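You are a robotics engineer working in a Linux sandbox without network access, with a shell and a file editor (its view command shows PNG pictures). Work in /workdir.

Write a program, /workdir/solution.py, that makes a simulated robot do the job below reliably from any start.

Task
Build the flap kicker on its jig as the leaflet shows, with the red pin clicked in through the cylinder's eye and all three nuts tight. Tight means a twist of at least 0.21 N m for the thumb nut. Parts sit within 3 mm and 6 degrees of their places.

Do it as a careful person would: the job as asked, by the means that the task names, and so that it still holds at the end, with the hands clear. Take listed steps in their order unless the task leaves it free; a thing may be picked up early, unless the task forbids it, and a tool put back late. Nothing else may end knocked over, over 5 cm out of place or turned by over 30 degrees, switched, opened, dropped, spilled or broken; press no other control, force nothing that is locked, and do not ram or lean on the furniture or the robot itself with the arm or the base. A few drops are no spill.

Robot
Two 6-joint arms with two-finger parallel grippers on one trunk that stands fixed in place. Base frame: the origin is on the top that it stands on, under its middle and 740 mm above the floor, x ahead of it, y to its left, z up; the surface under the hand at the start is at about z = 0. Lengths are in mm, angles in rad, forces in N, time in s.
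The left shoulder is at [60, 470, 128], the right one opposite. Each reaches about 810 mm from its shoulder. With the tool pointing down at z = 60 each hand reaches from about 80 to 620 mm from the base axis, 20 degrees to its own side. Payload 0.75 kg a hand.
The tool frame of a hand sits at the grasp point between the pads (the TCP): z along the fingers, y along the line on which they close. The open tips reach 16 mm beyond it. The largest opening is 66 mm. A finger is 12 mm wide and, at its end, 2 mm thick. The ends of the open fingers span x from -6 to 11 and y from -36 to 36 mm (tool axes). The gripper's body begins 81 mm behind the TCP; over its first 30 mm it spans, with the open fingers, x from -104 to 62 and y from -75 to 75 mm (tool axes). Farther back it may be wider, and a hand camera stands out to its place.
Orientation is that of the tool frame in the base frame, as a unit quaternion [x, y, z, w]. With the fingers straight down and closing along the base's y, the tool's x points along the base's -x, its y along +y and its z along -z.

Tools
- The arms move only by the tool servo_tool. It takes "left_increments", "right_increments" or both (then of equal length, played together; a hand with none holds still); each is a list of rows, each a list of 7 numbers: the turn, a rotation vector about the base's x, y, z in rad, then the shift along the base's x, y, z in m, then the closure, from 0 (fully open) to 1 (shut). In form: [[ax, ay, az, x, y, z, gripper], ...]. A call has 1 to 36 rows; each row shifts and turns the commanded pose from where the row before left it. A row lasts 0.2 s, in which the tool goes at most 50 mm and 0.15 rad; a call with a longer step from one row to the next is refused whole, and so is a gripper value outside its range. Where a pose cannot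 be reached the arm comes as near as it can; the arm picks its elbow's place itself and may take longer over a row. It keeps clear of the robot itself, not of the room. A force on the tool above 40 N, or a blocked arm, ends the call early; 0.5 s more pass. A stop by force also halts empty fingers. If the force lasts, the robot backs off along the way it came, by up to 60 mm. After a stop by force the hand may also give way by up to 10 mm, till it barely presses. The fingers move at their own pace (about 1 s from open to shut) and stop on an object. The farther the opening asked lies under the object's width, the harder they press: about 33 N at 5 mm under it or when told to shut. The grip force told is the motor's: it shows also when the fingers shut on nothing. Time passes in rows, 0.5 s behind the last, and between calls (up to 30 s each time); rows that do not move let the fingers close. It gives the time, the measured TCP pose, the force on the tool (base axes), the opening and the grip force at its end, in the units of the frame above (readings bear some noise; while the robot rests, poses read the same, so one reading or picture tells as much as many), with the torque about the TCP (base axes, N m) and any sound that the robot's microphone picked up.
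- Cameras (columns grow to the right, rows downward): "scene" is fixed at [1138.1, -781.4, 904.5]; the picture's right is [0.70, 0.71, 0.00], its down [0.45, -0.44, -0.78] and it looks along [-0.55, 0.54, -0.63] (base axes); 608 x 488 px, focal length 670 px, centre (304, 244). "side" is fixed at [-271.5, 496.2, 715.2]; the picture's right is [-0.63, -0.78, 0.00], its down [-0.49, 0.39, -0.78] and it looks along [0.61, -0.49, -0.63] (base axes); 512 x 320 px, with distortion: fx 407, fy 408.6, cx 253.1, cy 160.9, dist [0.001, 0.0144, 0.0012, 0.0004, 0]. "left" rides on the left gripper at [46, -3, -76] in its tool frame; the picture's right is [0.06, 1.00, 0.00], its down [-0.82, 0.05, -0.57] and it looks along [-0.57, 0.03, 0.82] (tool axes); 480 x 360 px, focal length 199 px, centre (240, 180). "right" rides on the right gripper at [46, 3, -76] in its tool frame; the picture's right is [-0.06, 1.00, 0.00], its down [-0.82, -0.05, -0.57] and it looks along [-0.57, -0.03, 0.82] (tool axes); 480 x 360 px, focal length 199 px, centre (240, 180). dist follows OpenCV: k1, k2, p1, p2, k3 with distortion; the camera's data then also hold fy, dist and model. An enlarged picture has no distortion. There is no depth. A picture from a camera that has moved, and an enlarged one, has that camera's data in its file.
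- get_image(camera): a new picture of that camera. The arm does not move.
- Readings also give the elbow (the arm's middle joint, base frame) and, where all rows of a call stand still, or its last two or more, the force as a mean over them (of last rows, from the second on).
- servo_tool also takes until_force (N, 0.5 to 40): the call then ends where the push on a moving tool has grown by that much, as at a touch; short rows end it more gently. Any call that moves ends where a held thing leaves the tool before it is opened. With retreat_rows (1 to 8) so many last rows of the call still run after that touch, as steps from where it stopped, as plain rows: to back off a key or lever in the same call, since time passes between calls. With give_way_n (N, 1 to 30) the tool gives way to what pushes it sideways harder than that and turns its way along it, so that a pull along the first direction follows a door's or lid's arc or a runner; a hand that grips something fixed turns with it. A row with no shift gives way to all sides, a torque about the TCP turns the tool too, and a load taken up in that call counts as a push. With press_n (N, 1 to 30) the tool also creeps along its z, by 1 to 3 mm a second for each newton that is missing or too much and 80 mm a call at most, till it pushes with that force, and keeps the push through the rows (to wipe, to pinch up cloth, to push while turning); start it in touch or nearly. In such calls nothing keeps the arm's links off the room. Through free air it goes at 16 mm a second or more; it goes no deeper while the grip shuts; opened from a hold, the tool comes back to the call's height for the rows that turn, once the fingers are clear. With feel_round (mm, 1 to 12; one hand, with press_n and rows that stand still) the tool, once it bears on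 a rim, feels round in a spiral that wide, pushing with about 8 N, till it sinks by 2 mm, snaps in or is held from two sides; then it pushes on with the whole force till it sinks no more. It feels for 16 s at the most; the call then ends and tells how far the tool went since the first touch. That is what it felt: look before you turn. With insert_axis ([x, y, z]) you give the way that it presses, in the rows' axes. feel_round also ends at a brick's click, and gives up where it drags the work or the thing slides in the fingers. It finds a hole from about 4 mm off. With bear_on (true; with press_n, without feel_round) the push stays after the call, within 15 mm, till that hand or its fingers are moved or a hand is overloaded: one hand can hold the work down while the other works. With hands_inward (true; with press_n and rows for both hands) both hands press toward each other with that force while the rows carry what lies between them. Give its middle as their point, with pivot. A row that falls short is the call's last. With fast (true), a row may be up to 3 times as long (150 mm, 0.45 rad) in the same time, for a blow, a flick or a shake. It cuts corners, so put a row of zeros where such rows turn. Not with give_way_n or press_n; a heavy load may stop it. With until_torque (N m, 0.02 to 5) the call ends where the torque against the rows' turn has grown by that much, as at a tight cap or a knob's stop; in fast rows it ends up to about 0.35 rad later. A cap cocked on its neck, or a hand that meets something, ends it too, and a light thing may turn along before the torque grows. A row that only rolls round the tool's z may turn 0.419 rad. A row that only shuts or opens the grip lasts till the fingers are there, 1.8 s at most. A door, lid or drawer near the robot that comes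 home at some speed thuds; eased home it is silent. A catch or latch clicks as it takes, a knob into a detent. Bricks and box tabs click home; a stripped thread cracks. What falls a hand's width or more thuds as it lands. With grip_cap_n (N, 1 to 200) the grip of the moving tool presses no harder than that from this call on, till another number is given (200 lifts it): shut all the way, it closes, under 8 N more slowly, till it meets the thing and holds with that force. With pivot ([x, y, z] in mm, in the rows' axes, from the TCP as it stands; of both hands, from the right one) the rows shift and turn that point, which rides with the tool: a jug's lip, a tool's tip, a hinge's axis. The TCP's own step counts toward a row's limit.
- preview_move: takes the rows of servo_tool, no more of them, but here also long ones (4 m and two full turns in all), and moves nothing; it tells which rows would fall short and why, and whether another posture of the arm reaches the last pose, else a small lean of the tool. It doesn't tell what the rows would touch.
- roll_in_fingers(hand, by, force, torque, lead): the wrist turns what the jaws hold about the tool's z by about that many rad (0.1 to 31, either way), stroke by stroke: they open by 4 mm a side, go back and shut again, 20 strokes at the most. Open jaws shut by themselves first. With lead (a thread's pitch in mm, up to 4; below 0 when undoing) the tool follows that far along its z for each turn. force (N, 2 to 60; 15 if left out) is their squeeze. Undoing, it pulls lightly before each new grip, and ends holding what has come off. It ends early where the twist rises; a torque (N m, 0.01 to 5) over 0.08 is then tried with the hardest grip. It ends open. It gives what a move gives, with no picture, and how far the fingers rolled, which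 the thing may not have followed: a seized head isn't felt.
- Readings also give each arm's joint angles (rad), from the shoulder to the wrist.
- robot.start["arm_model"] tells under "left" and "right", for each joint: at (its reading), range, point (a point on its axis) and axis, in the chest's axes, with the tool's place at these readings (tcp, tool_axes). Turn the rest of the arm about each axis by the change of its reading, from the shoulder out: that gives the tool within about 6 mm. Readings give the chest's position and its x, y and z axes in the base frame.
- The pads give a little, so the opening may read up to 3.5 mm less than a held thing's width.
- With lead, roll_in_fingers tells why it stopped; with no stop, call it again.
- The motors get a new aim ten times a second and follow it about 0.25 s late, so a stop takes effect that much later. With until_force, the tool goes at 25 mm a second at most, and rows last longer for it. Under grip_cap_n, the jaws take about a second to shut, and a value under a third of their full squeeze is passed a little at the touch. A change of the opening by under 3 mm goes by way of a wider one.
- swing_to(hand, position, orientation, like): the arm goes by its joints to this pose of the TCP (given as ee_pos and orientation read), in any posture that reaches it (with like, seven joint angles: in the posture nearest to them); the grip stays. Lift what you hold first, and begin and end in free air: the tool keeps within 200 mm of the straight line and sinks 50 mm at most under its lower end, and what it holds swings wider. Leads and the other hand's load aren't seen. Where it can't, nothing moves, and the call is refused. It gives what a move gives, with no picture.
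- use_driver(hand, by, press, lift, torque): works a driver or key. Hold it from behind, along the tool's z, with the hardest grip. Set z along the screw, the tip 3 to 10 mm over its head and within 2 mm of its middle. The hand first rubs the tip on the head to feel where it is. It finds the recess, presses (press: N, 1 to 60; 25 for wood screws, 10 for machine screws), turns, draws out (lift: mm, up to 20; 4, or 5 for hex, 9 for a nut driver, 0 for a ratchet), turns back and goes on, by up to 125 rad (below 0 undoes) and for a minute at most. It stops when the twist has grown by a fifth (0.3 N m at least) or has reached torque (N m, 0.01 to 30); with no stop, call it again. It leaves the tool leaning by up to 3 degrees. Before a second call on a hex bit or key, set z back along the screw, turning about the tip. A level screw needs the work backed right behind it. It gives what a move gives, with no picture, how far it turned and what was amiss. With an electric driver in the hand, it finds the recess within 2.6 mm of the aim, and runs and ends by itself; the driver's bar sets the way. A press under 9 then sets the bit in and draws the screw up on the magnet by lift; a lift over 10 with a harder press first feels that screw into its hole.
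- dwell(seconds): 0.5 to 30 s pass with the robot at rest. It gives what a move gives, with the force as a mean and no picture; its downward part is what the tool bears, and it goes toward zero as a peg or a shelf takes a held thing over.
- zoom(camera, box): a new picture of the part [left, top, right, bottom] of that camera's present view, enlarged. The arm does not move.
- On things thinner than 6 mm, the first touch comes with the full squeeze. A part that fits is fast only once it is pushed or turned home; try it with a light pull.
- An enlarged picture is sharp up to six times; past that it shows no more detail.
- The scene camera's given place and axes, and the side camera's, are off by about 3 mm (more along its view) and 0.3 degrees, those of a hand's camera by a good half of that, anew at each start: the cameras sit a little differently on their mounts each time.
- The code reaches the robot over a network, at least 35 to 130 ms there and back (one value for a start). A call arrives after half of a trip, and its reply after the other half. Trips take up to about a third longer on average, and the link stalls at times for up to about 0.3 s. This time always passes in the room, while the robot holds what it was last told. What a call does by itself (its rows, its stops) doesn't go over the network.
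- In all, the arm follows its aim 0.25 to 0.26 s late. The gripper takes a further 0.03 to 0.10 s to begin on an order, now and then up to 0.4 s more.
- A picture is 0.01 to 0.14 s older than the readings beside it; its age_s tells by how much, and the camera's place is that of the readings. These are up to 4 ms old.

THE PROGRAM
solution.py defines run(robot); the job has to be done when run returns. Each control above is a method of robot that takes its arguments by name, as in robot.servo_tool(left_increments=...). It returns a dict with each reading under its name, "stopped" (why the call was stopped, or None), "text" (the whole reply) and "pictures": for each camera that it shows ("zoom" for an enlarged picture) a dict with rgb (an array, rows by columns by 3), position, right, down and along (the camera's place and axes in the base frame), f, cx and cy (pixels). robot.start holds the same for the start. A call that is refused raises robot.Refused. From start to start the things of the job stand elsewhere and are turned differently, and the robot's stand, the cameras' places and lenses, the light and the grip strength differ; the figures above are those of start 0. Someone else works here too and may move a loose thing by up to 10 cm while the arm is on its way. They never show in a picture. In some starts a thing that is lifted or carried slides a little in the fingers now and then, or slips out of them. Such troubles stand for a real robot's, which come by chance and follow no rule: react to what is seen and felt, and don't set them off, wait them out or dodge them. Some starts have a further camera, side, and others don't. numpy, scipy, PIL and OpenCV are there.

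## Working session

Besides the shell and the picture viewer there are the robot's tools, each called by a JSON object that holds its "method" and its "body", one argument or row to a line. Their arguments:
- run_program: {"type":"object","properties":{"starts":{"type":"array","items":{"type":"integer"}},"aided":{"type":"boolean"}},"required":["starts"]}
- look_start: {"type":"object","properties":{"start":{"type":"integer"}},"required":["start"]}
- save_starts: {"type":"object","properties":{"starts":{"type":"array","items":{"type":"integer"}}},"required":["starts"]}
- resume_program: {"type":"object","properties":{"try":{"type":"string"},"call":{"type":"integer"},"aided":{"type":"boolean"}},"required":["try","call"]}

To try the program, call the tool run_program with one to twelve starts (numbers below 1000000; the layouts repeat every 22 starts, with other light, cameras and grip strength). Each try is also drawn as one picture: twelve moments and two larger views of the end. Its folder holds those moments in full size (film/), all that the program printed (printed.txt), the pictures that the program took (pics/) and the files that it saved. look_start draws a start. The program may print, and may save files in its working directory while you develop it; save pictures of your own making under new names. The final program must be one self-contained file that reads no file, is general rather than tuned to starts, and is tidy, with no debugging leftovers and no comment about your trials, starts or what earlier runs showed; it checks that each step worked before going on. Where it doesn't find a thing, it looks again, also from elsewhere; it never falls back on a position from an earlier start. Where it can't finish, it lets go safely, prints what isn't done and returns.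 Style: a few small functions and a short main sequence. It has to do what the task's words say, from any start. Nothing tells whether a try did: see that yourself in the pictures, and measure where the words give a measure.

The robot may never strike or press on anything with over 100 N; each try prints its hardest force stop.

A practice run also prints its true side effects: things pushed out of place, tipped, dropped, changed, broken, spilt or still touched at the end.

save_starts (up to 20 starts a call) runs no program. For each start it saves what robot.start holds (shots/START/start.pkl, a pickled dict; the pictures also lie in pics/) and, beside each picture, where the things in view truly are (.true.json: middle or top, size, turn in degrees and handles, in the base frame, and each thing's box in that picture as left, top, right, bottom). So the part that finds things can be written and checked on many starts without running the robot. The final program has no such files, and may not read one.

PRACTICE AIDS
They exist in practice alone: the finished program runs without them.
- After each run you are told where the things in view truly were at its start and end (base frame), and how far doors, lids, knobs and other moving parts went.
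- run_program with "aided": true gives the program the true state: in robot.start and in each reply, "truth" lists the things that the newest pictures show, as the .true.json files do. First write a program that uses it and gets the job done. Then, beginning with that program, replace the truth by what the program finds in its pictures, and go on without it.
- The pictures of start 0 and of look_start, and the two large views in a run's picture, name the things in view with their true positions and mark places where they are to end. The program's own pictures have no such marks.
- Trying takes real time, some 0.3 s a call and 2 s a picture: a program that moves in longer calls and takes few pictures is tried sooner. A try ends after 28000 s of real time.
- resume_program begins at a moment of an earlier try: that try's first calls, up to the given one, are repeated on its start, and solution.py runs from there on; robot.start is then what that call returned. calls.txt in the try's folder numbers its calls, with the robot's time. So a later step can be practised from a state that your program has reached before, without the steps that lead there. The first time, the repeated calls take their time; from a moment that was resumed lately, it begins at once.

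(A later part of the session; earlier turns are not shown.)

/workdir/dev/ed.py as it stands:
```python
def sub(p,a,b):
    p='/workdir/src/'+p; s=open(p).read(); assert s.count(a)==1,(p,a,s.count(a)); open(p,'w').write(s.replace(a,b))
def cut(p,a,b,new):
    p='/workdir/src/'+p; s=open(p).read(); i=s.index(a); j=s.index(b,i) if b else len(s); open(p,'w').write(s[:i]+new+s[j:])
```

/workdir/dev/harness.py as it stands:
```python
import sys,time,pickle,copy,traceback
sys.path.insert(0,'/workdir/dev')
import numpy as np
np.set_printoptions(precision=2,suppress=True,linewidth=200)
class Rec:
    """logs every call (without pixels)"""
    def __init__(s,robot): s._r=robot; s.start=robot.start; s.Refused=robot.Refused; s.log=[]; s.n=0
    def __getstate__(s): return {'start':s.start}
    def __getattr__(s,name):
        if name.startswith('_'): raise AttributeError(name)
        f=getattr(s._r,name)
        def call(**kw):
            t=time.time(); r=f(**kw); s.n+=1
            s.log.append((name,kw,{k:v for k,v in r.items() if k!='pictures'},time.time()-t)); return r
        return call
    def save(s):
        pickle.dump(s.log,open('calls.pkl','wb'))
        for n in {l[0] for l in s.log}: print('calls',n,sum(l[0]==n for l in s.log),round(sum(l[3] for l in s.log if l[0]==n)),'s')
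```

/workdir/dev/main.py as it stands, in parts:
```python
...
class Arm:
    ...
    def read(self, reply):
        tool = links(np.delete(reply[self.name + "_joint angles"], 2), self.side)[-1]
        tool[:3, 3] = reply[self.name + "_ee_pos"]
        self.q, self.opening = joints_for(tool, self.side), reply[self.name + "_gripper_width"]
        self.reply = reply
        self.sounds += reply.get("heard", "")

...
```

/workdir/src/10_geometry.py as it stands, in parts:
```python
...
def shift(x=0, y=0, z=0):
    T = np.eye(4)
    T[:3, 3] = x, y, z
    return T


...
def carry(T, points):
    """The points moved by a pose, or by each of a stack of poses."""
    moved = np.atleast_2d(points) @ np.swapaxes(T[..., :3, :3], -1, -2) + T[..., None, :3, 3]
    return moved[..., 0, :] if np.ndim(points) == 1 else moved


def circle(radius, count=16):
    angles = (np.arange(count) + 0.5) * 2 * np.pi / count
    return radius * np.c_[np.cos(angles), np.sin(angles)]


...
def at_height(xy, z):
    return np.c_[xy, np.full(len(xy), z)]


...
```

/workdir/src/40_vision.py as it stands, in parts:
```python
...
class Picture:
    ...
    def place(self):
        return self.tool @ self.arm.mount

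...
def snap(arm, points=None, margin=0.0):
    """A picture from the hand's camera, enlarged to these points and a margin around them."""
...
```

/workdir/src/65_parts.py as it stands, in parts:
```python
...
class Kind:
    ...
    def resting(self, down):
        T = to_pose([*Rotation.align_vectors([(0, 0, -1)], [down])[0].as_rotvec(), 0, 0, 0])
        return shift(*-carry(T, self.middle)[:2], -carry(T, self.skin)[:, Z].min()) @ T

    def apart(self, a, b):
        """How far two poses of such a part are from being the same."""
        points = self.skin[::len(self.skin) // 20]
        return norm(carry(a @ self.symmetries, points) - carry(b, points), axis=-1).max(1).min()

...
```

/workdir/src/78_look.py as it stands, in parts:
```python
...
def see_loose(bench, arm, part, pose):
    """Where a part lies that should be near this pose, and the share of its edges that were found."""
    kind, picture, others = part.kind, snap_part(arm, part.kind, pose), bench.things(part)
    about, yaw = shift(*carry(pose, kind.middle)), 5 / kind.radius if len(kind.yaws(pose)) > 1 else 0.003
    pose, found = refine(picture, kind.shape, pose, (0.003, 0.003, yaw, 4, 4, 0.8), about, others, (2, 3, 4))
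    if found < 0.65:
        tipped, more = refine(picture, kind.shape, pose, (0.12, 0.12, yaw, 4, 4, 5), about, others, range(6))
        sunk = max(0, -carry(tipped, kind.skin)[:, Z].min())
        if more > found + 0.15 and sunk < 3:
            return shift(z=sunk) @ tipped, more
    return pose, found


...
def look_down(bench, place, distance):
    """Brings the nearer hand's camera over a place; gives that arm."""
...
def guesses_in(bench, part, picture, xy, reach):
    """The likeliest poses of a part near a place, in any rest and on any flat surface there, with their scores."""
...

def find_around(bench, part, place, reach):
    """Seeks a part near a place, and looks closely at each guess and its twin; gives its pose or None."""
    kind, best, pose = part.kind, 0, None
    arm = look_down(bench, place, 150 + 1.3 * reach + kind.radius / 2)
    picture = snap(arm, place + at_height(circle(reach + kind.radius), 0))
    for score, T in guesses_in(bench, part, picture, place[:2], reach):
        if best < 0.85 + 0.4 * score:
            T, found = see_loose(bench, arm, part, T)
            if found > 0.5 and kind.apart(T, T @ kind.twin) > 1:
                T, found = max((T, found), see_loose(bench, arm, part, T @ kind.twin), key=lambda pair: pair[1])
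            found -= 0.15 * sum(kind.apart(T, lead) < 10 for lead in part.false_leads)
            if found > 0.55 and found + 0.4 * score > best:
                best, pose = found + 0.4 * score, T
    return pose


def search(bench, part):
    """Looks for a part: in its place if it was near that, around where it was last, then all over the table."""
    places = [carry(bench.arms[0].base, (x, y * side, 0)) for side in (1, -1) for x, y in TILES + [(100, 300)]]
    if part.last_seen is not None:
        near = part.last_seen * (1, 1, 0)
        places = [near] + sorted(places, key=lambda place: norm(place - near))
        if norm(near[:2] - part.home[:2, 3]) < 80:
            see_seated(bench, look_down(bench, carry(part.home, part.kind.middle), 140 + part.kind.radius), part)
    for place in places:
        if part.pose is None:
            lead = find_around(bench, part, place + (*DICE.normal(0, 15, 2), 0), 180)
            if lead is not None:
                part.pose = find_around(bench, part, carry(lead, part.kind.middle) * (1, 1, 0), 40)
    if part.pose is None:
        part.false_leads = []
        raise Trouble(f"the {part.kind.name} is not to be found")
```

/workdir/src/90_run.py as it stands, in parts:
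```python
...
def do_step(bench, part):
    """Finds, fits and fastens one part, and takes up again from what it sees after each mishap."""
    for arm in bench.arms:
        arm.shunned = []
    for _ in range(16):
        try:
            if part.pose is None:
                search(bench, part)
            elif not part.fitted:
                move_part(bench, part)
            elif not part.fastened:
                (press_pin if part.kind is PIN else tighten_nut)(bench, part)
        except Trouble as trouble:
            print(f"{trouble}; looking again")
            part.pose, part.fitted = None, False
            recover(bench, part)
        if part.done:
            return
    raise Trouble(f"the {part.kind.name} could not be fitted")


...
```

```bash
cd /workdir; cat src/70_world.py src/75_grips.py src/80_handling.py src/85_fasten.py
```

```text
# ---------------------------------------------------------------- the bench

PARKED = np.array([0.1, -0.55, 2.0, 0, 1.6, 0])
REST, REST_TOP = rest_shape(), 18
LEVELS = (0, 10.5, REST_TOP, LOWER_TOP - 2, UPPER_TOP)  # the heights of the surfaces that a part may land on
TILES = [(120, 160), (310, 120), (500, 140), (500, 420), (290, 420)]


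class Bench:
    """The two arms and all that is known to stand on the table."""

    def __init__(self, robot):
        self.arms = [Arm(robot, "right"), Arm(robot, "left")]
        self.parts, self.scenery = leaflet_steps(), []

    def things(self, without=None):
        """The shapes, with their poses, of all that stands still."""
        return [(JIG, shift()), (robot_shape(), self.arms[0].base), *self.scenery,
                *((part.kind.shape, part.pose) for part in self.parts if part.pose is not None and part is not without)]

    def room(self, without=None):
        return Room(self.things(without)) if self.scenery else unseen_room(self.arms[0])

    def heard(self, sound):
        return any(sound in arm.sounds for arm in self.arms)

    def park(self, arm):
        if not arm.parked:
            travel(arm, arm.tool(PARKED), self.room())
            arm.reset(PARKED)
            arm.parked = True

    def use(self, arm):
        """Gets the other arm out of this one's way."""
        self.park(self.arms[arm is self.arms[0]])


def survey(bench, arm, offset=(0, 0)):
    """Pictures of the arm's half of the table."""
    bench.use(arm)
    pictures, room = [], bench.room()
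    for x, y in np.add(TILES, offset):
        middle = carry(arm.base, (x, y * arm.side, 0))
        travel(arm, viewpoint(arm, middle, 480, room, lambda tools: 4 * abs(tools[:, Y, X])), room)
        pictures.append(snap(arm, middle + at_height(circle(180), 0)))
    return pictures


def table_view(bench, pictures):
    x, y = bench.arms[0].base[:2, 3]
    return TopView(pictures, (x - 60, y - 640), (x + 740, y + 640))


def spot_scenery(bench, view):
    """Finds the leaflet, the plate's rest and the pin block, which the hands have to keep clear of."""
    leaflet, block, plate = leaflet_shape(), block_shape(), next(part for part in bench.parts if part.kind is PLATE)
    bench.scenery.append((leaflet, view.search(leaflet, shift(), range(-25, 26), view.xy[..., X] > 190)[1]))
    spot_parts(bench, view, [plate], REST_TOP)
    if plate.pose is not None:
        bench.scenery.append((REST, plate.pose))
    score, T = view.search(block, shift(), range(0, 90, 6), bench.room().heights(view.xy) == 0)
    if score > 1.1:
        bench.scenery.append((block, T))


def spot_parts(bench, view, parts, height=0):
    """Gives those of these parts a pose that show in the view, resting the way they come."""
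    for part in sorted(parts, key=lambda part: KINDS.index(part.kind)):
        kind, rest = part.kind, shift(z=height) @ part.kind.rests[0]
        score, T = view.search(kind.shape, rest, kind.yaws(rest), bench.room().heights(view.xy) == 0)
        if score > kind.least_score:
            part.pose = T


def get_bearings(bench):
    """Calibrates both arms on the jig and finds everything on the table."""
    pictures = []
    for arm in bench.arms:
        find_mount(arm)
    for arm in bench.arms:
        arm.base = bench.arms[0].base
        bench.use(arm)
        calibrate(arm)
        pictures += survey(bench, arm)
    view = table_view(bench, pictures)
    spot_scenery(bench, view)
    spot_parts(bench, view, [part for part in bench.parts if part.pose is None])


# ---------------------------------------------------------------- choosing grips

STAND_OFF, HOVER = 55, 20  # how far from a grip, and how high over a part's entry, the hand stops to look
RELAY_COST = 7
Move = namedtuple("Move", "arm grip pose place final")  # a part goes from pose to place: its goal, or a relay


def grip_costs(arm, kind, pose, room, lift):
    """For each grip on a part at this pose: its cost, and the part's pose as turned to suit it best."""
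    poses = pose @ kind.symmetries
    tools, widths, openings, costs = (np.array(column) for column in zip(*kind.grips))
    tools = poses[:, None] @ tools
    tilt = np.arccos(np.clip(-tools[..., Z, Z], -1, 1)) / DEGREE
    some = (tilt < 66) & (abs(tools[..., Z, Y]) < 0.67)
    some[some] = (strain(arm, shift(z=lift) @ tools[some]) < 1000) & (strain(arm, tools[some] @ shift(z=-STAND_OFF)) < 1000)
    slant = 1 + tools[..., Z, :3] @ SIGHT_LINE
    cost = costs / 2 + (tilt / 28) ** 2 + 20 * tools[..., Z, Y] ** 2 + 5 * slant ** 2 + 1e4 * ~some
    for width, opening in set(zip(widths, openings)):
        these = some & (widths == width) & (openings == opening)
        cost[these] += rate(arm, tools[these], room, hand_points(width, opening))
    return cost.min(0), poses[cost.argmin(0)]


def relay_places(bench, part, rest, room):
    """Free places on the table where a part may be set down in this rest, to be taken anew."""
    kind, base = part.kind, bench.arms[0].base
    spots = carry(base, at_height(np.mgrid[100:500:20, -300:301:20].reshape(2, -1).T, 0))
    far = np.max([norm(spots - carry(base, np.multiply(SHOULDER, (1, side, 0))), axis=1) for side in (1, -1)], 0)
    spots = spots[np.argsort(far + 0.1 * norm(spots - part.goal[:3, 3], axis=1))]
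    spots = np.array([shift(x, y) for x, y, _ in [carry(part.pose, kind.middle), *spots]])
    places, yaws = [], range(0, 360, 45) if len(kind.yaws(rest)) > 1 else [0]
    for yaw in yaws:
        poses = spots @ turn(Z, yaw * DEGREE) @ rest
        poses = poses[room.crowding(carry(poses, kind.skin) + (0, 0, 2)) < 0.5]
        for _ in range(4 if len(yaws) > 1 else 12):
            if len(poses):
                places.append(poses[0])
                poses = poses[norm(poses[:, :2, 3] - poses[0, :2, 3], axis=1) > 45]
    return places


def choose_move(bench, part):
    """The cheapest way to bring a part to its goal, or nearer to that."""
    kind, room, options = part.kind, bench.room(without=part), []
    takes = [grip_costs(arm, kind, part.pose, room, 40) for arm in bench.arms]
    fits = [grip_costs(arm, kind, part.goal, room, part.entry + HOVER) for arm in bench.arms]

    def consider(puts, extra, final):
        for arm, (take, poses), (put, places) in zip(bench.arms, takes, puts):
            best = np.argmin(take + put)
            cost = take[best] + put[best] + extra + 0.5 * arm.parked
            options.append((cost, Move(arm, kind.grips[best], poses[best], places[best], final)))

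    consider(fits, 0, True)
    for rank, rest in enumerate(kind.stages):
        if min(cost for cost, _ in options) < RELAY_COST + 2 + 40 * rank:
            break
        for place in relay_places(bench, part, rest, room):
            there = [grip_costs(arm, kind, place, room, 40) for arm in bench.arms]
            stays = norm(carry(place - part.pose, kind.middle)[:2]) < 30
            onward = min(50 + 20 * stays, *((again[0] + fit[0]).min() for again, fit in zip(there, fits)))
            consider(there, RELAY_COST + onward + 10 * rank, False)
    cost, move = min(options, key=lambda option: option[0])
    if cost >= 1000:
        raise Trouble(f"no hand can bring the {kind.name} to its place")
    return move


# ---------------------------------------------------------------- handling

def holds(arm, grip):
    return arm.closure == 1 and -4.5 < arm.opening - grip.width < 2.5


def pick(bench, part, move):
    """Takes a part up; gives its pose in the tool's frame."""
    arm, grip = move.arm, move.grip
    bench.use(arm)
    arm.grip(FULL_OPENING, move=False)
    travel(arm, move.pose @ grip.tool @ shift(z=-STAND_OFF), bench.room())
    pose, found = see_loose(bench, arm, part, move.pose)
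    part.pose, part.last_seen = None, carry(move.pose, part.kind.middle)
    if found < 0.5:
        part.false_leads.append(move.pose)
        raise Trouble(f"the {part.kind.name} is not where it was")
    tool = pose @ grip.tool
    arm.grip(grip.opening, move=False)
    arm.approach([tool @ shift(z=-gap) for gap in (24, 9, 0)])
    x, _, z = carry(inv(arm.tool()) @ tool, PAD) - PAD
    arm.grip(0)
    if not holds(arm, grip):
        raise Trouble(f"the fingers did not close on the {part.kind.name}")
    arm.took = move
    lift_clear(arm, part)
    if not holds(arm, grip):
        raise Trouble(f"the {part.kind.name} slipped out")
    return shift(x, 0, z) @ inv(grip.tool)


def lift_clear(arm, part):
    """Lifts a held part straight up, off the table or out of its place."""
    top = carry(part.goal, part.kind.middle) + (0, 0, part.entry + HOVER)
    off = top - carry(arm.tool(), PAD)
    arm.rise(max(35, off[Z]) if norm(off[:2]) < 40 else 35)


def lower(arm, seat, height):
    """Lowers the hand from a height toward a pose, wiggling where it is held up; gives the height that is left."""
    while height > -3:
        height = max(height - 6, -3.5)
        arm.glide(shift(z=height) @ seat)
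        left = arm.miss(seat)[Z]
        if left > max(height + 4, 2.5):
            height = left - 4.5
            arm.glide(shift(z=height) @ seat)
            arm.wiggle()
            if arm.miss(seat)[Z] > left - 1.5:
                break
    return arm.miss(seat)[Z]


def let_go(arm):
    """Opens the fingers as far as there is room for."""
    arm.grip(arm.took.grip.opening - 1 if arm.took else arm.opening + 12)


def release(arm):
    """Opens the fingers and backs away."""
    let_go(arm)
    arm.wanted, arm.took = arm.q, None
    arm.glide(arm.tool() @ shift(z=-STAND_OFF), 10, learn=0.4)
    arm.grip(FULL_OPENING)


def set_down(bench, part, move, held):
    """Sets a held part down on the table."""
    arm = move.arm
    travel(arm, shift(z=25) @ move.place @ inv(held), bench.room(), carry(held, part.kind.skin))
    seat = move.place @ inv(see_held(arm, part, held))
    arm.approach(above(seat, 14, 6))
    arm.glide(shift(z=-2.5) @ seat)
    release(arm)
    part.last_seen = carry(move.place, part.kind.middle)
    if any(norm(rest[Z, :3] - move.place[Z, :3]) < 0.1 for rest in part.kind.rests) or part.kind.round:
        part.pose = move.place


def insert(bench, part, move, held):
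    """Brings a held part over its goal, lowers it in, lets go and looks whether it sits there."""
    arm, kind = move.arm, part.kind
    travel(arm, shift(z=part.entry + HOVER) @ move.place @ inv(held), bench.room(), carry(held, kind.skin))
    for _ in range(5):
        held = see_held(arm, part, held)
        place = see_assembly(bench, arm, move.place, [(kind.shape, arm.tool() @ held)], max(70, kind.radius)) @ move.place
        seat = place @ inv(held)
        blocked = strain(arm, seat, 0.12) + bench.room().crowding(carry(seat, hand_points(move.grip.width))) >= 1000
        if blocked and kind.apart(held, inv(move.grip.tool)) > 5:
            raise Trouble(f"the {kind.name} has slid too far in the fingers")
        arm.approach(above(seat, part.entry + 13, part.entry + 8, part.entry + 3.5))
        if lower(arm, seat, part.entry + 1) < (6 if kind is PIN else 3):
            release(arm)
            return see_seated(bench, arm, part)
        arm.glide(shift(z=part.entry + HOVER) @ seat, 5)
    raise Trouble(f"the {kind.name} does not go in")


def move_part(bench, part):
    """Brings a part to its goal, or to a place from which it can be brought there."""
    move = choose_move(bench, part)
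    held = pick(bench, part, move)
    (insert if move.final else set_down)(bench, part, move, held)


def put_back(bench, part, move):
    """Sets a part that is still in the fingers down where it was taken from."""
    arm, tool = move.arm, move.pose @ move.grip.tool
    lift_clear(arm, part)
    if arm.opening > 3:
        travel(arm, shift(z=30) @ tool, bench.room(), carry(inv(move.grip.tool), part.kind.skin))
        for height in range(24, -4, -3):
            arm.glide(shift(z=height) @ tool, learn=0.4 * (height > 15))
            if arm.miss(tool)[Z] > height + 3.5:
                break


def recover(bench, part):
    """After a mishap: puts back what a hand still holds, and gets that hand clear."""
    for arm in [arm for arm in bench.arms if not arm.parked]:
        arm.shunned.append(arm.q)
        if arm.took and arm.opening > 3:
            with suppress(Trouble):
                put_back(bench, part, arm.took)
        if arm.took:
            part.last_seen = arm.tool()[:3, 3]
        with suppress(Trouble):
            let_go(arm)
            arm.rise(50)
        arm.took = None
        arm.reset(arm.q)


# ---------------------------------------------------------------- fastening

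TWIST_RANGE = 2.85
TIGHT_READING = 0.21 + 0.09  # N m: the twist that counts as tight, plus the friction in the wrist
FIRM_READING = 0.45  # N m: no need to twist any harder


def come_over(bench, part, tip, opening, lean):
    """Brings a hand over a fitted part, pointing down; gives the arm and its pose with the fingertips' end at tip."""
    tools = tip @ attitudes(range(0, 360, 15), lean) @ shift(-3.4 * (opening == 0), 0, -16.4)
    room = bench.room(part)
    costs = [rate(arm, shift(z=3) @ tools, room, hand_points(opening)) + strain(arm, shift(z=STAND_OFF) @ tools)
             + 20 * (1 + tools[:, Z, Z]) + 0.3 * abs(arm.joints(tools) - arm.q).max(1) for arm in bench.arms]
    which, k = np.unravel_index(np.argmin(costs), np.shape(costs))
    arm = bench.arms[which]
    bench.use(arm)
    arm.grip(FULL_OPENING, move=False)
    travel(arm, shift(z=STAND_OFF) @ tools[k], bench.room())
    tool = see_assembly(bench, arm, part.pose) @ tools[k]
    arm.grip(opening)
    return arm, tool


def press_pin(bench, part):
    """Presses the pin's head down with the shut fingers until it snaps in."""
    arm, tool = come_over(bench, part, part.home @ shift(z=16), 0, (0, 10))
    arm.approach(above(tool, part.travel + 20, part.travel + 11))
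    for height in range(part.travel + 4, -20, -4):
        arm.glide(shift(z=height) @ tool)
        if arm.miss(tool)[Z] - height > (8 if bench.heard("snap") else 18):
            break
    left = arm.miss(tool)[Z]
    arm.glide(shift(z=STAND_OFF) @ tool, 10)
    arm.grip(FULL_OPENING)
    see_seated(bench, arm, part)
    if not bench.heard("snap") or left > 3:
        raise Trouble("the pin has not clicked in")
    part.fastened = True


def twist(arm, angle, **options):
    """Rolls the hand about its fingers to this angle of its range, clockwise from above."""
    aims = np.tile(arm.aim, (int(abs(-arm.side * angle - arm.aim[5]) / 0.4) + 1, 1))
    aims[:, 5] = np.linspace(arm.aim[5], -arm.side * angle, len(aims) + 1)[1:]
    arm.send(aims, **options)


def grip_nut(arm, tool, angle, push=0):
    """Rolls the open fingers back to this angle, and shuts them on the nut with the hand at this pose."""
    arm.grip(40)
    twist(arm, angle)
    arm.follow([np.r_[arm.joints(tool)[:5], -arm.side * angle]], learn=0.3)
    arm.grip(0)
    if not 24 < arm.opening < 32:
        raise Trouble("the fingers did not close on the nut")
    arm.send([arm.slack(arm.joints(shift(z=-push) @ arm.tool()))])


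def spin_nut(bench, part):
    """Runs a nut down its thread in strokes of the wrist until it meets resistance."""
    arm, tool = come_over(bench, part, part.home @ shift(z=4), 40, (0,))
    height = (part.pose - part.home)[Z, 3]
    arm.approach(above(tool, height + 22, height + 9, height))
    for stroke in range(11):
        grip_nut(arm, shift(z=max(0, height - 1.1 * stroke)) @ tool, -TWIST_RANGE, 3 if stroke < 2 else 0.5)
        try:
            twist(arm, TWIST_RANGE, until_torque=0.2)
        except Trouble:
            break
    release(arm)
    arm.reset(arm.q)


def tighten_nut(bench, part):
    """Runs a nut down, then turns it on in small steps until it is firm or the fingers slip on it."""
    spin_nut(bench, part)
    arm, tool = come_over(bench, part, part.home @ shift(z=4), 40, (0,))
    arm.approach(above(tool, 22, 9, 0))
    start, reading = np.clip(-arm.side * arm.q[5], -TWIST_RANGE, 0.5), 0
    for _ in range(3):
        grip_nut(arm, tool, start)
        grasp = arm.tool()
        for angle in start + np.arange(0.1, 2, 0.1):
            twist(arm, angle)
            reading = max(reading, arm.reply[arm.name + "_ft_torque"][Z])
            if reading > FIRM_READING or norm((arm.tool() - grasp)[:2, 3]) > 2.5:
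                break
        if reading > TIGHT_READING + 0.05:
            break
    release(arm)
    see_seated(bench, arm, part)
    if reading < TIGHT_READING or not part.fitted or (part.pose - part.home)[Z, 3] > 5:
        raise Trouble("the nut is not tight")
    part.fastened = True
```

```bash
cd /workdir; cat dev/ed.py; cat dev/build.sh; cat dev/whole.py; cat dev/t_plan.py; cat dev/t_mc.py
```

```text
def sub(p,a,b):
    p='/workdir/src/'+p; s=open(p).read(); assert s.count(a)==1,(p,a,s.count(a)); open(p,'w').write(s.replace(a,b))
def cut(p,a,b,new):
    p='/workdir/src/'+p; s=open(p).read(); i=s.index(a); j=s.index(b,i) if b else len(s); open(p,'w').write(s[:i]+new+s[j:])
#!/bin/bash
cd /workdir; cat src/*.py > dev/main.py
import sys; sys.path.insert(0,'/workdir/dev')
from spy import *
def run(robot):
    robot=install(robot)
    try: main.run(robot)
    except Exception: print(traceback.format_exc()[-500:])
    finish()
exec(open('/workdir/dev/load.py').read())
def tilt(T): return np.arccos(np.clip(-T[2,2],-1,1))*57.3
for i in map(int,sys.argv[1:]):
    b=fake_bench(i); s=f'{i}: '; t0=time.time()
    for p in b.parts:
        s+=p.kind.name.split()[-1][:3]+' '
        for k in range(4):
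            try: arm,grip,pose,place,final=choose_move(b,p)
            except Trouble as e: s+='FAIL '; p.pose=p.goal; break
            room=b.room(p); H=hand_points(grip.opening); w=grip.width; s+="*"*(grip.cost>=4); grip=grip.tool; c=rate(arm,np.array([pose@grip,place@grip]),room,H); s+=f"w{w:.0f}" if p.kind is FINGER else ""
            s+=f'{arm.name[0].upper()}{tilt(pose@grip):.0f}'+(f'>{tilt(place@grip):.0f}' if abs(tilt(place@grip)-tilt(pose@grip))>1 else '')+f'({c[0]:.0f},{c[1]:.0f})'
            for a in b.arms: a.parked=a is not arm
            p.pose=place
            if final: break
        s+=' '
    print(s,round(time.time()-t0),'s',flush=True)
exec(open('/workdir/dev/load.py').read())
def tilt(T): return np.arccos(np.clip(-T[2,2],-1,1))*57.3
def case(seed):
    rng=np.random.default_rng(seed); i=int(rng.integers(20)); b=fake_bench(i); k=int(rng.choice([0,1,2,3,4,5,7,8,9,10]))
    for p in b.parts[:k]: p.pose=p.home; p.fitted=True
    p=b.parts[k]; kind=p.kind; things=b.things(p); c=carry(p.pose,kind.middle); r=int(rng.integers(len(kind.rests)))
    while True:
        T=shift(*(c[:2]+rng.normal(0,45,2)))@turn(Z,rng.uniform(0,7))@kind.rests[r]
        if kind is CYLINDER: T=shift(*(c[:2]+rng.normal(0,20,2)))@turn(Z,np.arctan2(p.pose[1,0],p.pose[0,0])+rng.normal(0,.3)-np.arctan2(kind.rests[r][1,0],kind.rests[r][0,0]))@kind.rests[r]
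        P=carry(T,kind.skin)+(0,0,.5)
        if not any(sh.contains(carry(inv(U),P),0.3).any() or kind.shape.contains(carry(inv(T)@U,sh.corners()),0).any() for sh,U in things): break
    p.pose=T; return i,k,r,b,p
if __name__=='__main__':
  for seed in range(int(sys.argv[1]),int(sys.argv[2])):
    i,k,r,b,p=case(seed); t0=time.time(); s=f'{seed} L{i} {p.kind.name.split()[-1]} rest{r} {carry(p.pose,p.kind.middle)[:2].round()} '; ok='LOOP'
    for n in range(5):
        try: arm,grip,pose,place,final=choose_move(b,p)
        except Trouble: ok='FAIL'; break
        s+=f" {arm.name[0].upper()}w{grip.width:.0f}{'*'*(grip.opening-grip.width<8.5)} {tilt(pose@grip.tool):.0f}>{tilt(place@grip.tool):.0f}"
        for a in b.arms: a.parked=a is not arm
        p.pose=place
        if p.kind is CYLINDER and abs(place[2,2])<.95 and abs(place[2,2])>.5: p.pose=shift(*carry(place,p.kind.middle)[:2])@turn(Z,np.arctan2(place[1,0],place[0,0]))@p.kind.rests[0]
        if final: ok='ok'; break
    print(ok,s,round(time.time()-t0),'s',flush=True)
```

```bash
cd /workdir; python3 - <<'E'
exec(open('/workdir/dev/ed.py').read())
sub('65_parts.py','''        return shift(*-carry(T, self.middle)[:2], -carry(T, self.skin)[:, Z].min()) @ T
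''','''        return shift(*-carry(T, self.middle)[:2], -self.bottom(T)) @ T

    def bottom(self, T):
        return carry(T, self.skin)[:, Z].min()
''')
sub('78_look.py','sunk = max(0, -carry(tipped, kind.skin)[:, Z].min())','sunk = max(0, -kind.bottom(tipped))')
cut('78_look.py','def find_around(','def search(','''def find_around(bench, part, place, reach, leads=()):
    """Seeks a part near a place, and looks closely at each guess and its twin; gives its pose or None."""
    kind, best, pose = part.kind, 0, None
    arm = look_down(bench, place, 150 + 1.3 * reach + kind.radius / 2)
    picture = snap(arm, place + at_height(circle(reach + kind.radius), 0))
    guesses = guesses_in(bench, part, picture, place[:2], reach) + [(0.8 * kind.least_score, T) for T in leads]
    for score, T in guesses:
        if best < 0.85 + 0.4 * score:
            T, found = see_loose(bench, arm, part, T)
            if found > 0.5 and kind.apart(T, T @ kind.twin) > 1 and kind.bottom(T @ kind.twin) > kind.bottom(T) - 3:
                T, found = max((T, found), see_loose(bench, arm, part, T @ kind.twin), key=lambda pair: pair[1])
            found -= 0.15 * sum(kind.apart(T, lead) < 10 for lead in part.false_leads)
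            if found > 0.55 and found + 0.4 * score > best:
                best, pose = found + 0.4 * score, T
    return pose


''')
sub('78_look.py','* (1, 1, 0), 40)','* (1, 1, 0), 40, [lead])')
sub('90_run.py','range(16)','range(24)')
E
dev/build.sh; export OMP_NUM_THREADS=1; (python3 dev/t_plan.py 0 1 2 3 4 5 6 7 8 9 > /tmp/plan_b0.txt 2>&1 &) ; python3 dev/t_plan.py 10 11 12 13 14 15 16 17 18 19 > /tmp/plan_b1.txt 2>&1; sleep 10; cat /tmp/plan_b0.txt /tmp/plan_b1.txt
```

```text
0: bus R10(0,1) sle R5(1,3) sle R0(0,1) rol R0(0,2) fin w8R0(0,2) cyl R0(0,1) pla L5(2,1) pin L28>55(0,1) nut L20(0,1) nut L10(0,1) nut L35(0,3)  5 s
1: bus R0(0,1) sle R5(0,1) sle R5(0,1) rol R5(1,2) fin w8R0(0,2) cyl R0(0,0) pla L10(2,1) pin L43>40(0,1) nut L25(1,1) nut R0(1,1) nut L5(0,0)R0(0,1)  8 s
2: bus R10(1,1) sle R0(0,3) sle R15(0,2) rol R0(1,2) fin w8R5(0,2) cyl R0(1,0) pla L5(2,1) pin L28>55(2,1) nut L10(0,1) nut L10(0,1) nut L35(0,3)  5 s
3: bus L5(0,1) sle L0(0,2) sle R0(0,1) rol R5(0,2) fin w8L0(0,3) cyl R13(0,1) pla L0(2,1) pin L43>40(0,1) nut L0(0,1) nut L0(1,1) nut L15(0,1)  5 s
4: bus L5(0,1) sle R5(0,1) sle R10(0,2) rol R0(0,2) fin w8R5(0,2) cyl R0(1,0) pla L5(2,1) pin L3(0,1)L43>40(1,1) nut L0(0,1) nut L15(3,1) nut R30(1,1)  9 s
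5: bus R0(0,1) sle R5(1,1) sle R5(0,1) rol R0(0,2) fin w8R5(1,2) cyl R0(0,0) pla L10(3,1) pin L33>50(1,1) nut L0(0,1) nut R5(0,1) nut L15(1,0)R5(1,1)  8 s
6: bus L0(1,1) sle L0(0,2) sle R0(0,2) rol R5(0,2) fin w8R0(1,2) cyl R13(0,1) pla L5(7,1) pin L43>40(0,1) nut L0(0,1) nut L10(0,1) nut L15(0,1)  6 s
7: bus R10(1,1) sle R5(0,1) sle R0(0,1) rol R0(1,2) fin w8R0(0,2) cyl R0(0,0) pla L5(2,1) pin L33>50(1,1) nut L0(1,1) nut L10(1,1) nut L35(0,3)  5 s
8: bus R10(1,1) sle R5(1,2) sle R0(0,1) rol R10(0,2) fin w8R0(0,2) cyl R0(0,0) pla L5(3,1) pin L33>50(1,1) nut L0(0,1) nut L15(0,2) nut L35(1,3)  5 s
9: bus L5(0,1) sle R15(0,2) sle R5(0,1) rol R5(0,2) fin w8R0(0,2) cyl R0(0,0) pla L5(2,1) pin L33>50(0,1) nut L0(0,1) nut L10(0,1) nut R30(2,1)  5 s
10: bus R35(1,3) sle L5(1,2) sle R0(0,1) rol R10(1,2) fin w8R0(0,2) cyl R8(0,1) pla L20(6,1) pin L43>40(0,1) nut L5(0,1) nut L25(0,1) nut L15(0,1)  5 s
11: bus R35(1,3) sle R25(0,3) sle R0(0,2) rol R0(0,2) fin w8R15(1,2) cyl L8(1,2) pla L0(1,1) pin R28>55(1,1) nut L15(3,1) nut L0(0,1) nut L15(0,1)  5 s
12: bus R35(1,3) sle R25(0,3) sle R0(0,2) rol R0(0,2) fin w8L0(0,3) cyl R8(0,1) pla L0(1,1) pin L43>40(1,1) nut L5(0,1) nut L0(0,1) nut L15(0,1)  5 s
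13: bus R10(0,1) sle R5(0,1) sle R0(2,1) rol R5(0,2) fin w43L25(3,1)w8R0(0,2) cyl R0(3,0) pla L5(2,1) pin R23>60(1,1) nut L20(1,1) nut L10(0,1) nut R25(3,1)  7 s
14: bus R10(0,1) sle R0(0,1) sle R0(0,1) rol R0(0,2) fin w8R20(1,3) cyl R9(0,1) pla L5(2,1) pin *L27>60(2,1) nut L0(0,1) nut L10(0,1) nut L35(0,3)  9 s
15: bus R10(0,1) sle R5(1,1) sle R10(0,2) rol R0(0,2) fin w8R0(1,2) cyl R0(0,0) pla L5(2,1) pin L43>40(1,1) nut L0(0,1) nut L10(0,1) nut R5(0,1)  5 s
16: bus R0(0,1) sle R0(1,1) sle R0(0,1) rol R5(0,2) fin w8R0(0,2) cyl R0(0,1) pla L10(2,1) pin L43>40(1,1) nut L0(1,1) nut L20(0,1) nut L5(0,0)R0(0,1)  8 s
17: bus R10(0,1) sle R10(1,2) sle R5(0,1) rol R0(0,2) fin w8R5(0,2) cyl R0(0,1) pla L5(2,1) pin L43>40(1,1) nut L20(1,1) nut R0(0,1) nut L35(0,3)  5 s
18: bus R0(0,1) sle R0(0,1) sle R0(0,1) rol R0(0,2) fin w8R5(0,2) cyl R0(0,0) pla R20(3,1) pin L43>40(2,0) nut L10(0,1) nut L35(0,2) nut L5(0,0)R0(0,1)  7 s
19: bus R35(1,3) sle R25(0,3) sle R0(0,1) rol R0(0,2) fin w8R0(1,2) cyl R8(0,1) pla L0(1,1) pin L23>60(1,1) nut L0(0,1) nut L10(0,1) nut L15(1,1)  5 s
```

```bash
cd /workdir; cp dev/whole.py solution.py; cat dev/spy.py; cat dev/sum.sh
```

```text
"""dev instrumentation: detailed log into log.txt, overlays into v/, checkpoints into ck/"""
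import sys,os; sys.path.insert(0,'/workdir/dev')
from harness import *
import main
from main import *
S=type('S',(),{})()
def L(*a): print(f'[{S.robot.n} t{S.t:.0f}]',*a,file=S.f,flush=True)
def vec(T): v=to_vector(T); return f'rot {(v[:3]/DEGREE).round(2)} xyz {v[3:].round(2)}'
def overlay(p,shape,T,blockers):
    im=np.clip(p.rgb,0,255).astype(np.uint8).copy()
    e=shape.seen_from(carry(inv(T),p.place[:3,3])); P=carry(T,e[:,:3]); P=P[p.shows(P,blockers)]
    for u in p.project(P)[0]: cv2.circle(im,(int((u[0]-.5)*16),int((u[1]-.5)*16)),9,(255,255,0),-1,cv2.LINE_AA,4)
    return im
def wrap(obj,name,after=None,before=None):
    f=getattr(obj,name)
    def g(*a,**k):
        if before: before(*a,**k)
        r=f(*a,**k)
        if after: after(r,*a,**k)
        return r
    setattr(obj,name,g)
def install(robot,base=0):
    robot=Rec(robot); robot.n=base; S.robot=robot; S.t=0; S.f=open('log.txt','w'); S.pics=[]; S.looks=[]
    def a_look(r,p,shape,T,spread,about,others,*a,**k):
        who=sys._getframe(2).f_code.co_name; arm=p.arm; S.k=getattr(S,'k',0)+1
        L(who,f'found {r[1]:.2f}',vec(inv(about)@r[0]@inv(T)@about))
        cv2.imwrite(f'v{robot.n:04d}_{who}{"2" if S.looks and S.looks[-1]["n"]==robot.n else ""}.jpg',overlay(p,shape,r[0],[(p.gripper,p.tool),*others])[...,::-1],[1,92])
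        keep(p,who,T=T,out=r,about=about,spread=spread)
    def keep(p,who,**k):
        arm=p.arm; S.looks.append(dict(n=robot.n,who=who,rgb=np.clip(p.rgb,0,255).round().astype(np.uint8),q=p.q,arm=arm.name,opening=arm.opening,f=p.f,centre=p.centre,place=p.place,tool=p.tool,part=getattr(S,'part',None),**k))
    wrap(main,'refine',a_look)
    wrap(main,'find_around',lambda r,*a:L('FIND',None if r is None else (r[:3,3].round(),r[2,:3].round(2))))
    def a_snap(p,*a):
        if sys._getframe(2).f_code.co_name=='find_around':
            keep(p,'find'); cv2.imwrite(f'v{robot.n:04d}_find.jpg',np.clip(p.rgb,0,255).astype(np.uint8)[...,::-1])
    wrap(main,'snap',a_snap)
    def a_search(r,view,shape,*a):
        if sys._getframe(2).f_code.co_name in('find_around','<listcomp>') and r[0]>0.7: L('  guess %.2f'%r[0],r[1][:3,3].round(),r[1][2,:3].round(1))
    wrap(main,'guesses_in',lambda r,*a:L('  guesses',[round(float(s),2) for s,T in r]))
    wrap(main,'see_seated',lambda r,b,a,p:L('SEATED',p.fitted,None if p.pose is None else round((p.pose-p.home)[2,3],1)))
    wrap(main,'twist',lambda r,arm,*a,**k:sys._getframe(2).f_code.co_name=='tighten_nut' and L('  TW',arm.reply[arm.name+'_ft_torque'][2],arm.opening))
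    def a_read(r,arm,reply):
        S.t=reply['t']
        extra={k:v for k,v in reply.items() if not k.startswith(('left_','right_','chest','pictures','text','truth','arm_model')) and k!='t' and v is not None and 'joints allow' not in k}
        if extra: L('reply',extra)
    wrap(Arm,'read',a_read)
    def a_glide(r,arm,tool,*a,**k): L(' ',sys._getframe(2).f_code.co_name,'glide miss',arm.miss(tool).round(1),'z',round(arm.tool()[2,3],1),'F',np.round(arm.reply[arm.name+'_contact_force']))
    wrap(Arm,'glide',a_glide)
    wrap(Arm,'wiggle',lambda r,arm: L('  WIGGLE',arm.miss(arm.tool(arm.wanted)).round(1)))
    wrap(Arm,'grip',lambda r,arm,o,move=True: move and L('  grip',o,'->',arm.opening,arm.reply[arm.name+'_grasp_force']))
    def tilt(T): return round(np.arccos(np.clip(-T[2,2],-1,1))/DEGREE)
    wrap(main,'choose_move',lambda m,b,p: L('MOVE',p.kind.name,m.arm.name,'w',m.grip.width,'tilt',tilt(m.pose@m.grip.tool),tilt(m.place@m.grip.tool),m.pose[:3,3].round(),m.place[:3,3].round(),m.final))
    def b_fit(bench,part):
        S.part=bench.parts.index(part); checkpoint(bench,S.part)
    wrap(main,'do_step',before=b_fit)
    ti=Trouble.__init__
    def init(s,*a): ti(s,*a); L('TROUBLE',*a)
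    Trouble.__init__=init
    return robot
def checkpoint(bench,k):
    rs=[a.robot for a in bench.arms]
    for a in bench.arms: a.robot=None; a.reply={k:v for k,v in a.reply.items() if k!='pictures'}
    pickle.dump(dict(arms=bench.arms,scenery=bench.scenery,parts=[(p.pose,p.fitted,p.fastened) for p in bench.parts],n=S.robot.n,start={'pictures':{h:{k:v for k,v in d.items() if k!='rgb'} for h,d in S.robot.start['pictures'].items()}}),open(f'ck{k}.pkl','wb'))
    for a,r in zip(bench.arms,rs): a.robot=r
    L('CHECKPOINT',k)
def restore(robot,path):
    d=pickle.load(open(path,'rb')); b=Bench.__new__(Bench); b.arms,b.scenery,b.parts=d['arms'],d['scenery'],leaflet_steps()
    for p,(T,f,*r) in zip(b.parts,d['parts']): p.pose,p.fitted,p.fastened=T,f,p.fastened or (r or [f])[0]
    b.scenery=[(REST if len(sh.solids)==3 and not len(sh.edges) else sh,T) for sh,T in b.scenery]
    if robot is not None:
        robot.n=d['n']; robot.start=dict(robot.start,**d['start'])
    for a in b.arms: a.robot=robot; a.took=None; a.shunned=[]; a.sounds=getattr(a,'sounds','')
    return b
def finish():
    pickle.dump(S.robot.log,open('calls.pkl','wb')); pickle.dump(S.looks,open('looks.pkl','wb')); print('calls',S.robot.n,'t',S.t)
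#!/bin/bash
# sum.sh run from to
/workdir/dev/lg.sh $1 ${2:-0} ${3:-9999} 200 | grep "DROP\|TRUE\|MOVE\|PRINT\|FIND None\|SEATED" | sed 's/array(//g; s/)//g; s/\. / /g; s/\.\]/]/g; s/\.,/,/g; s/ t[0-9]*\]/]/; s/; looking again//; s/PRINT //; s/MOVE //; s/ w [0-9.]*//' | grep -v "slipped out" | cut -c1-${4:-110}
```

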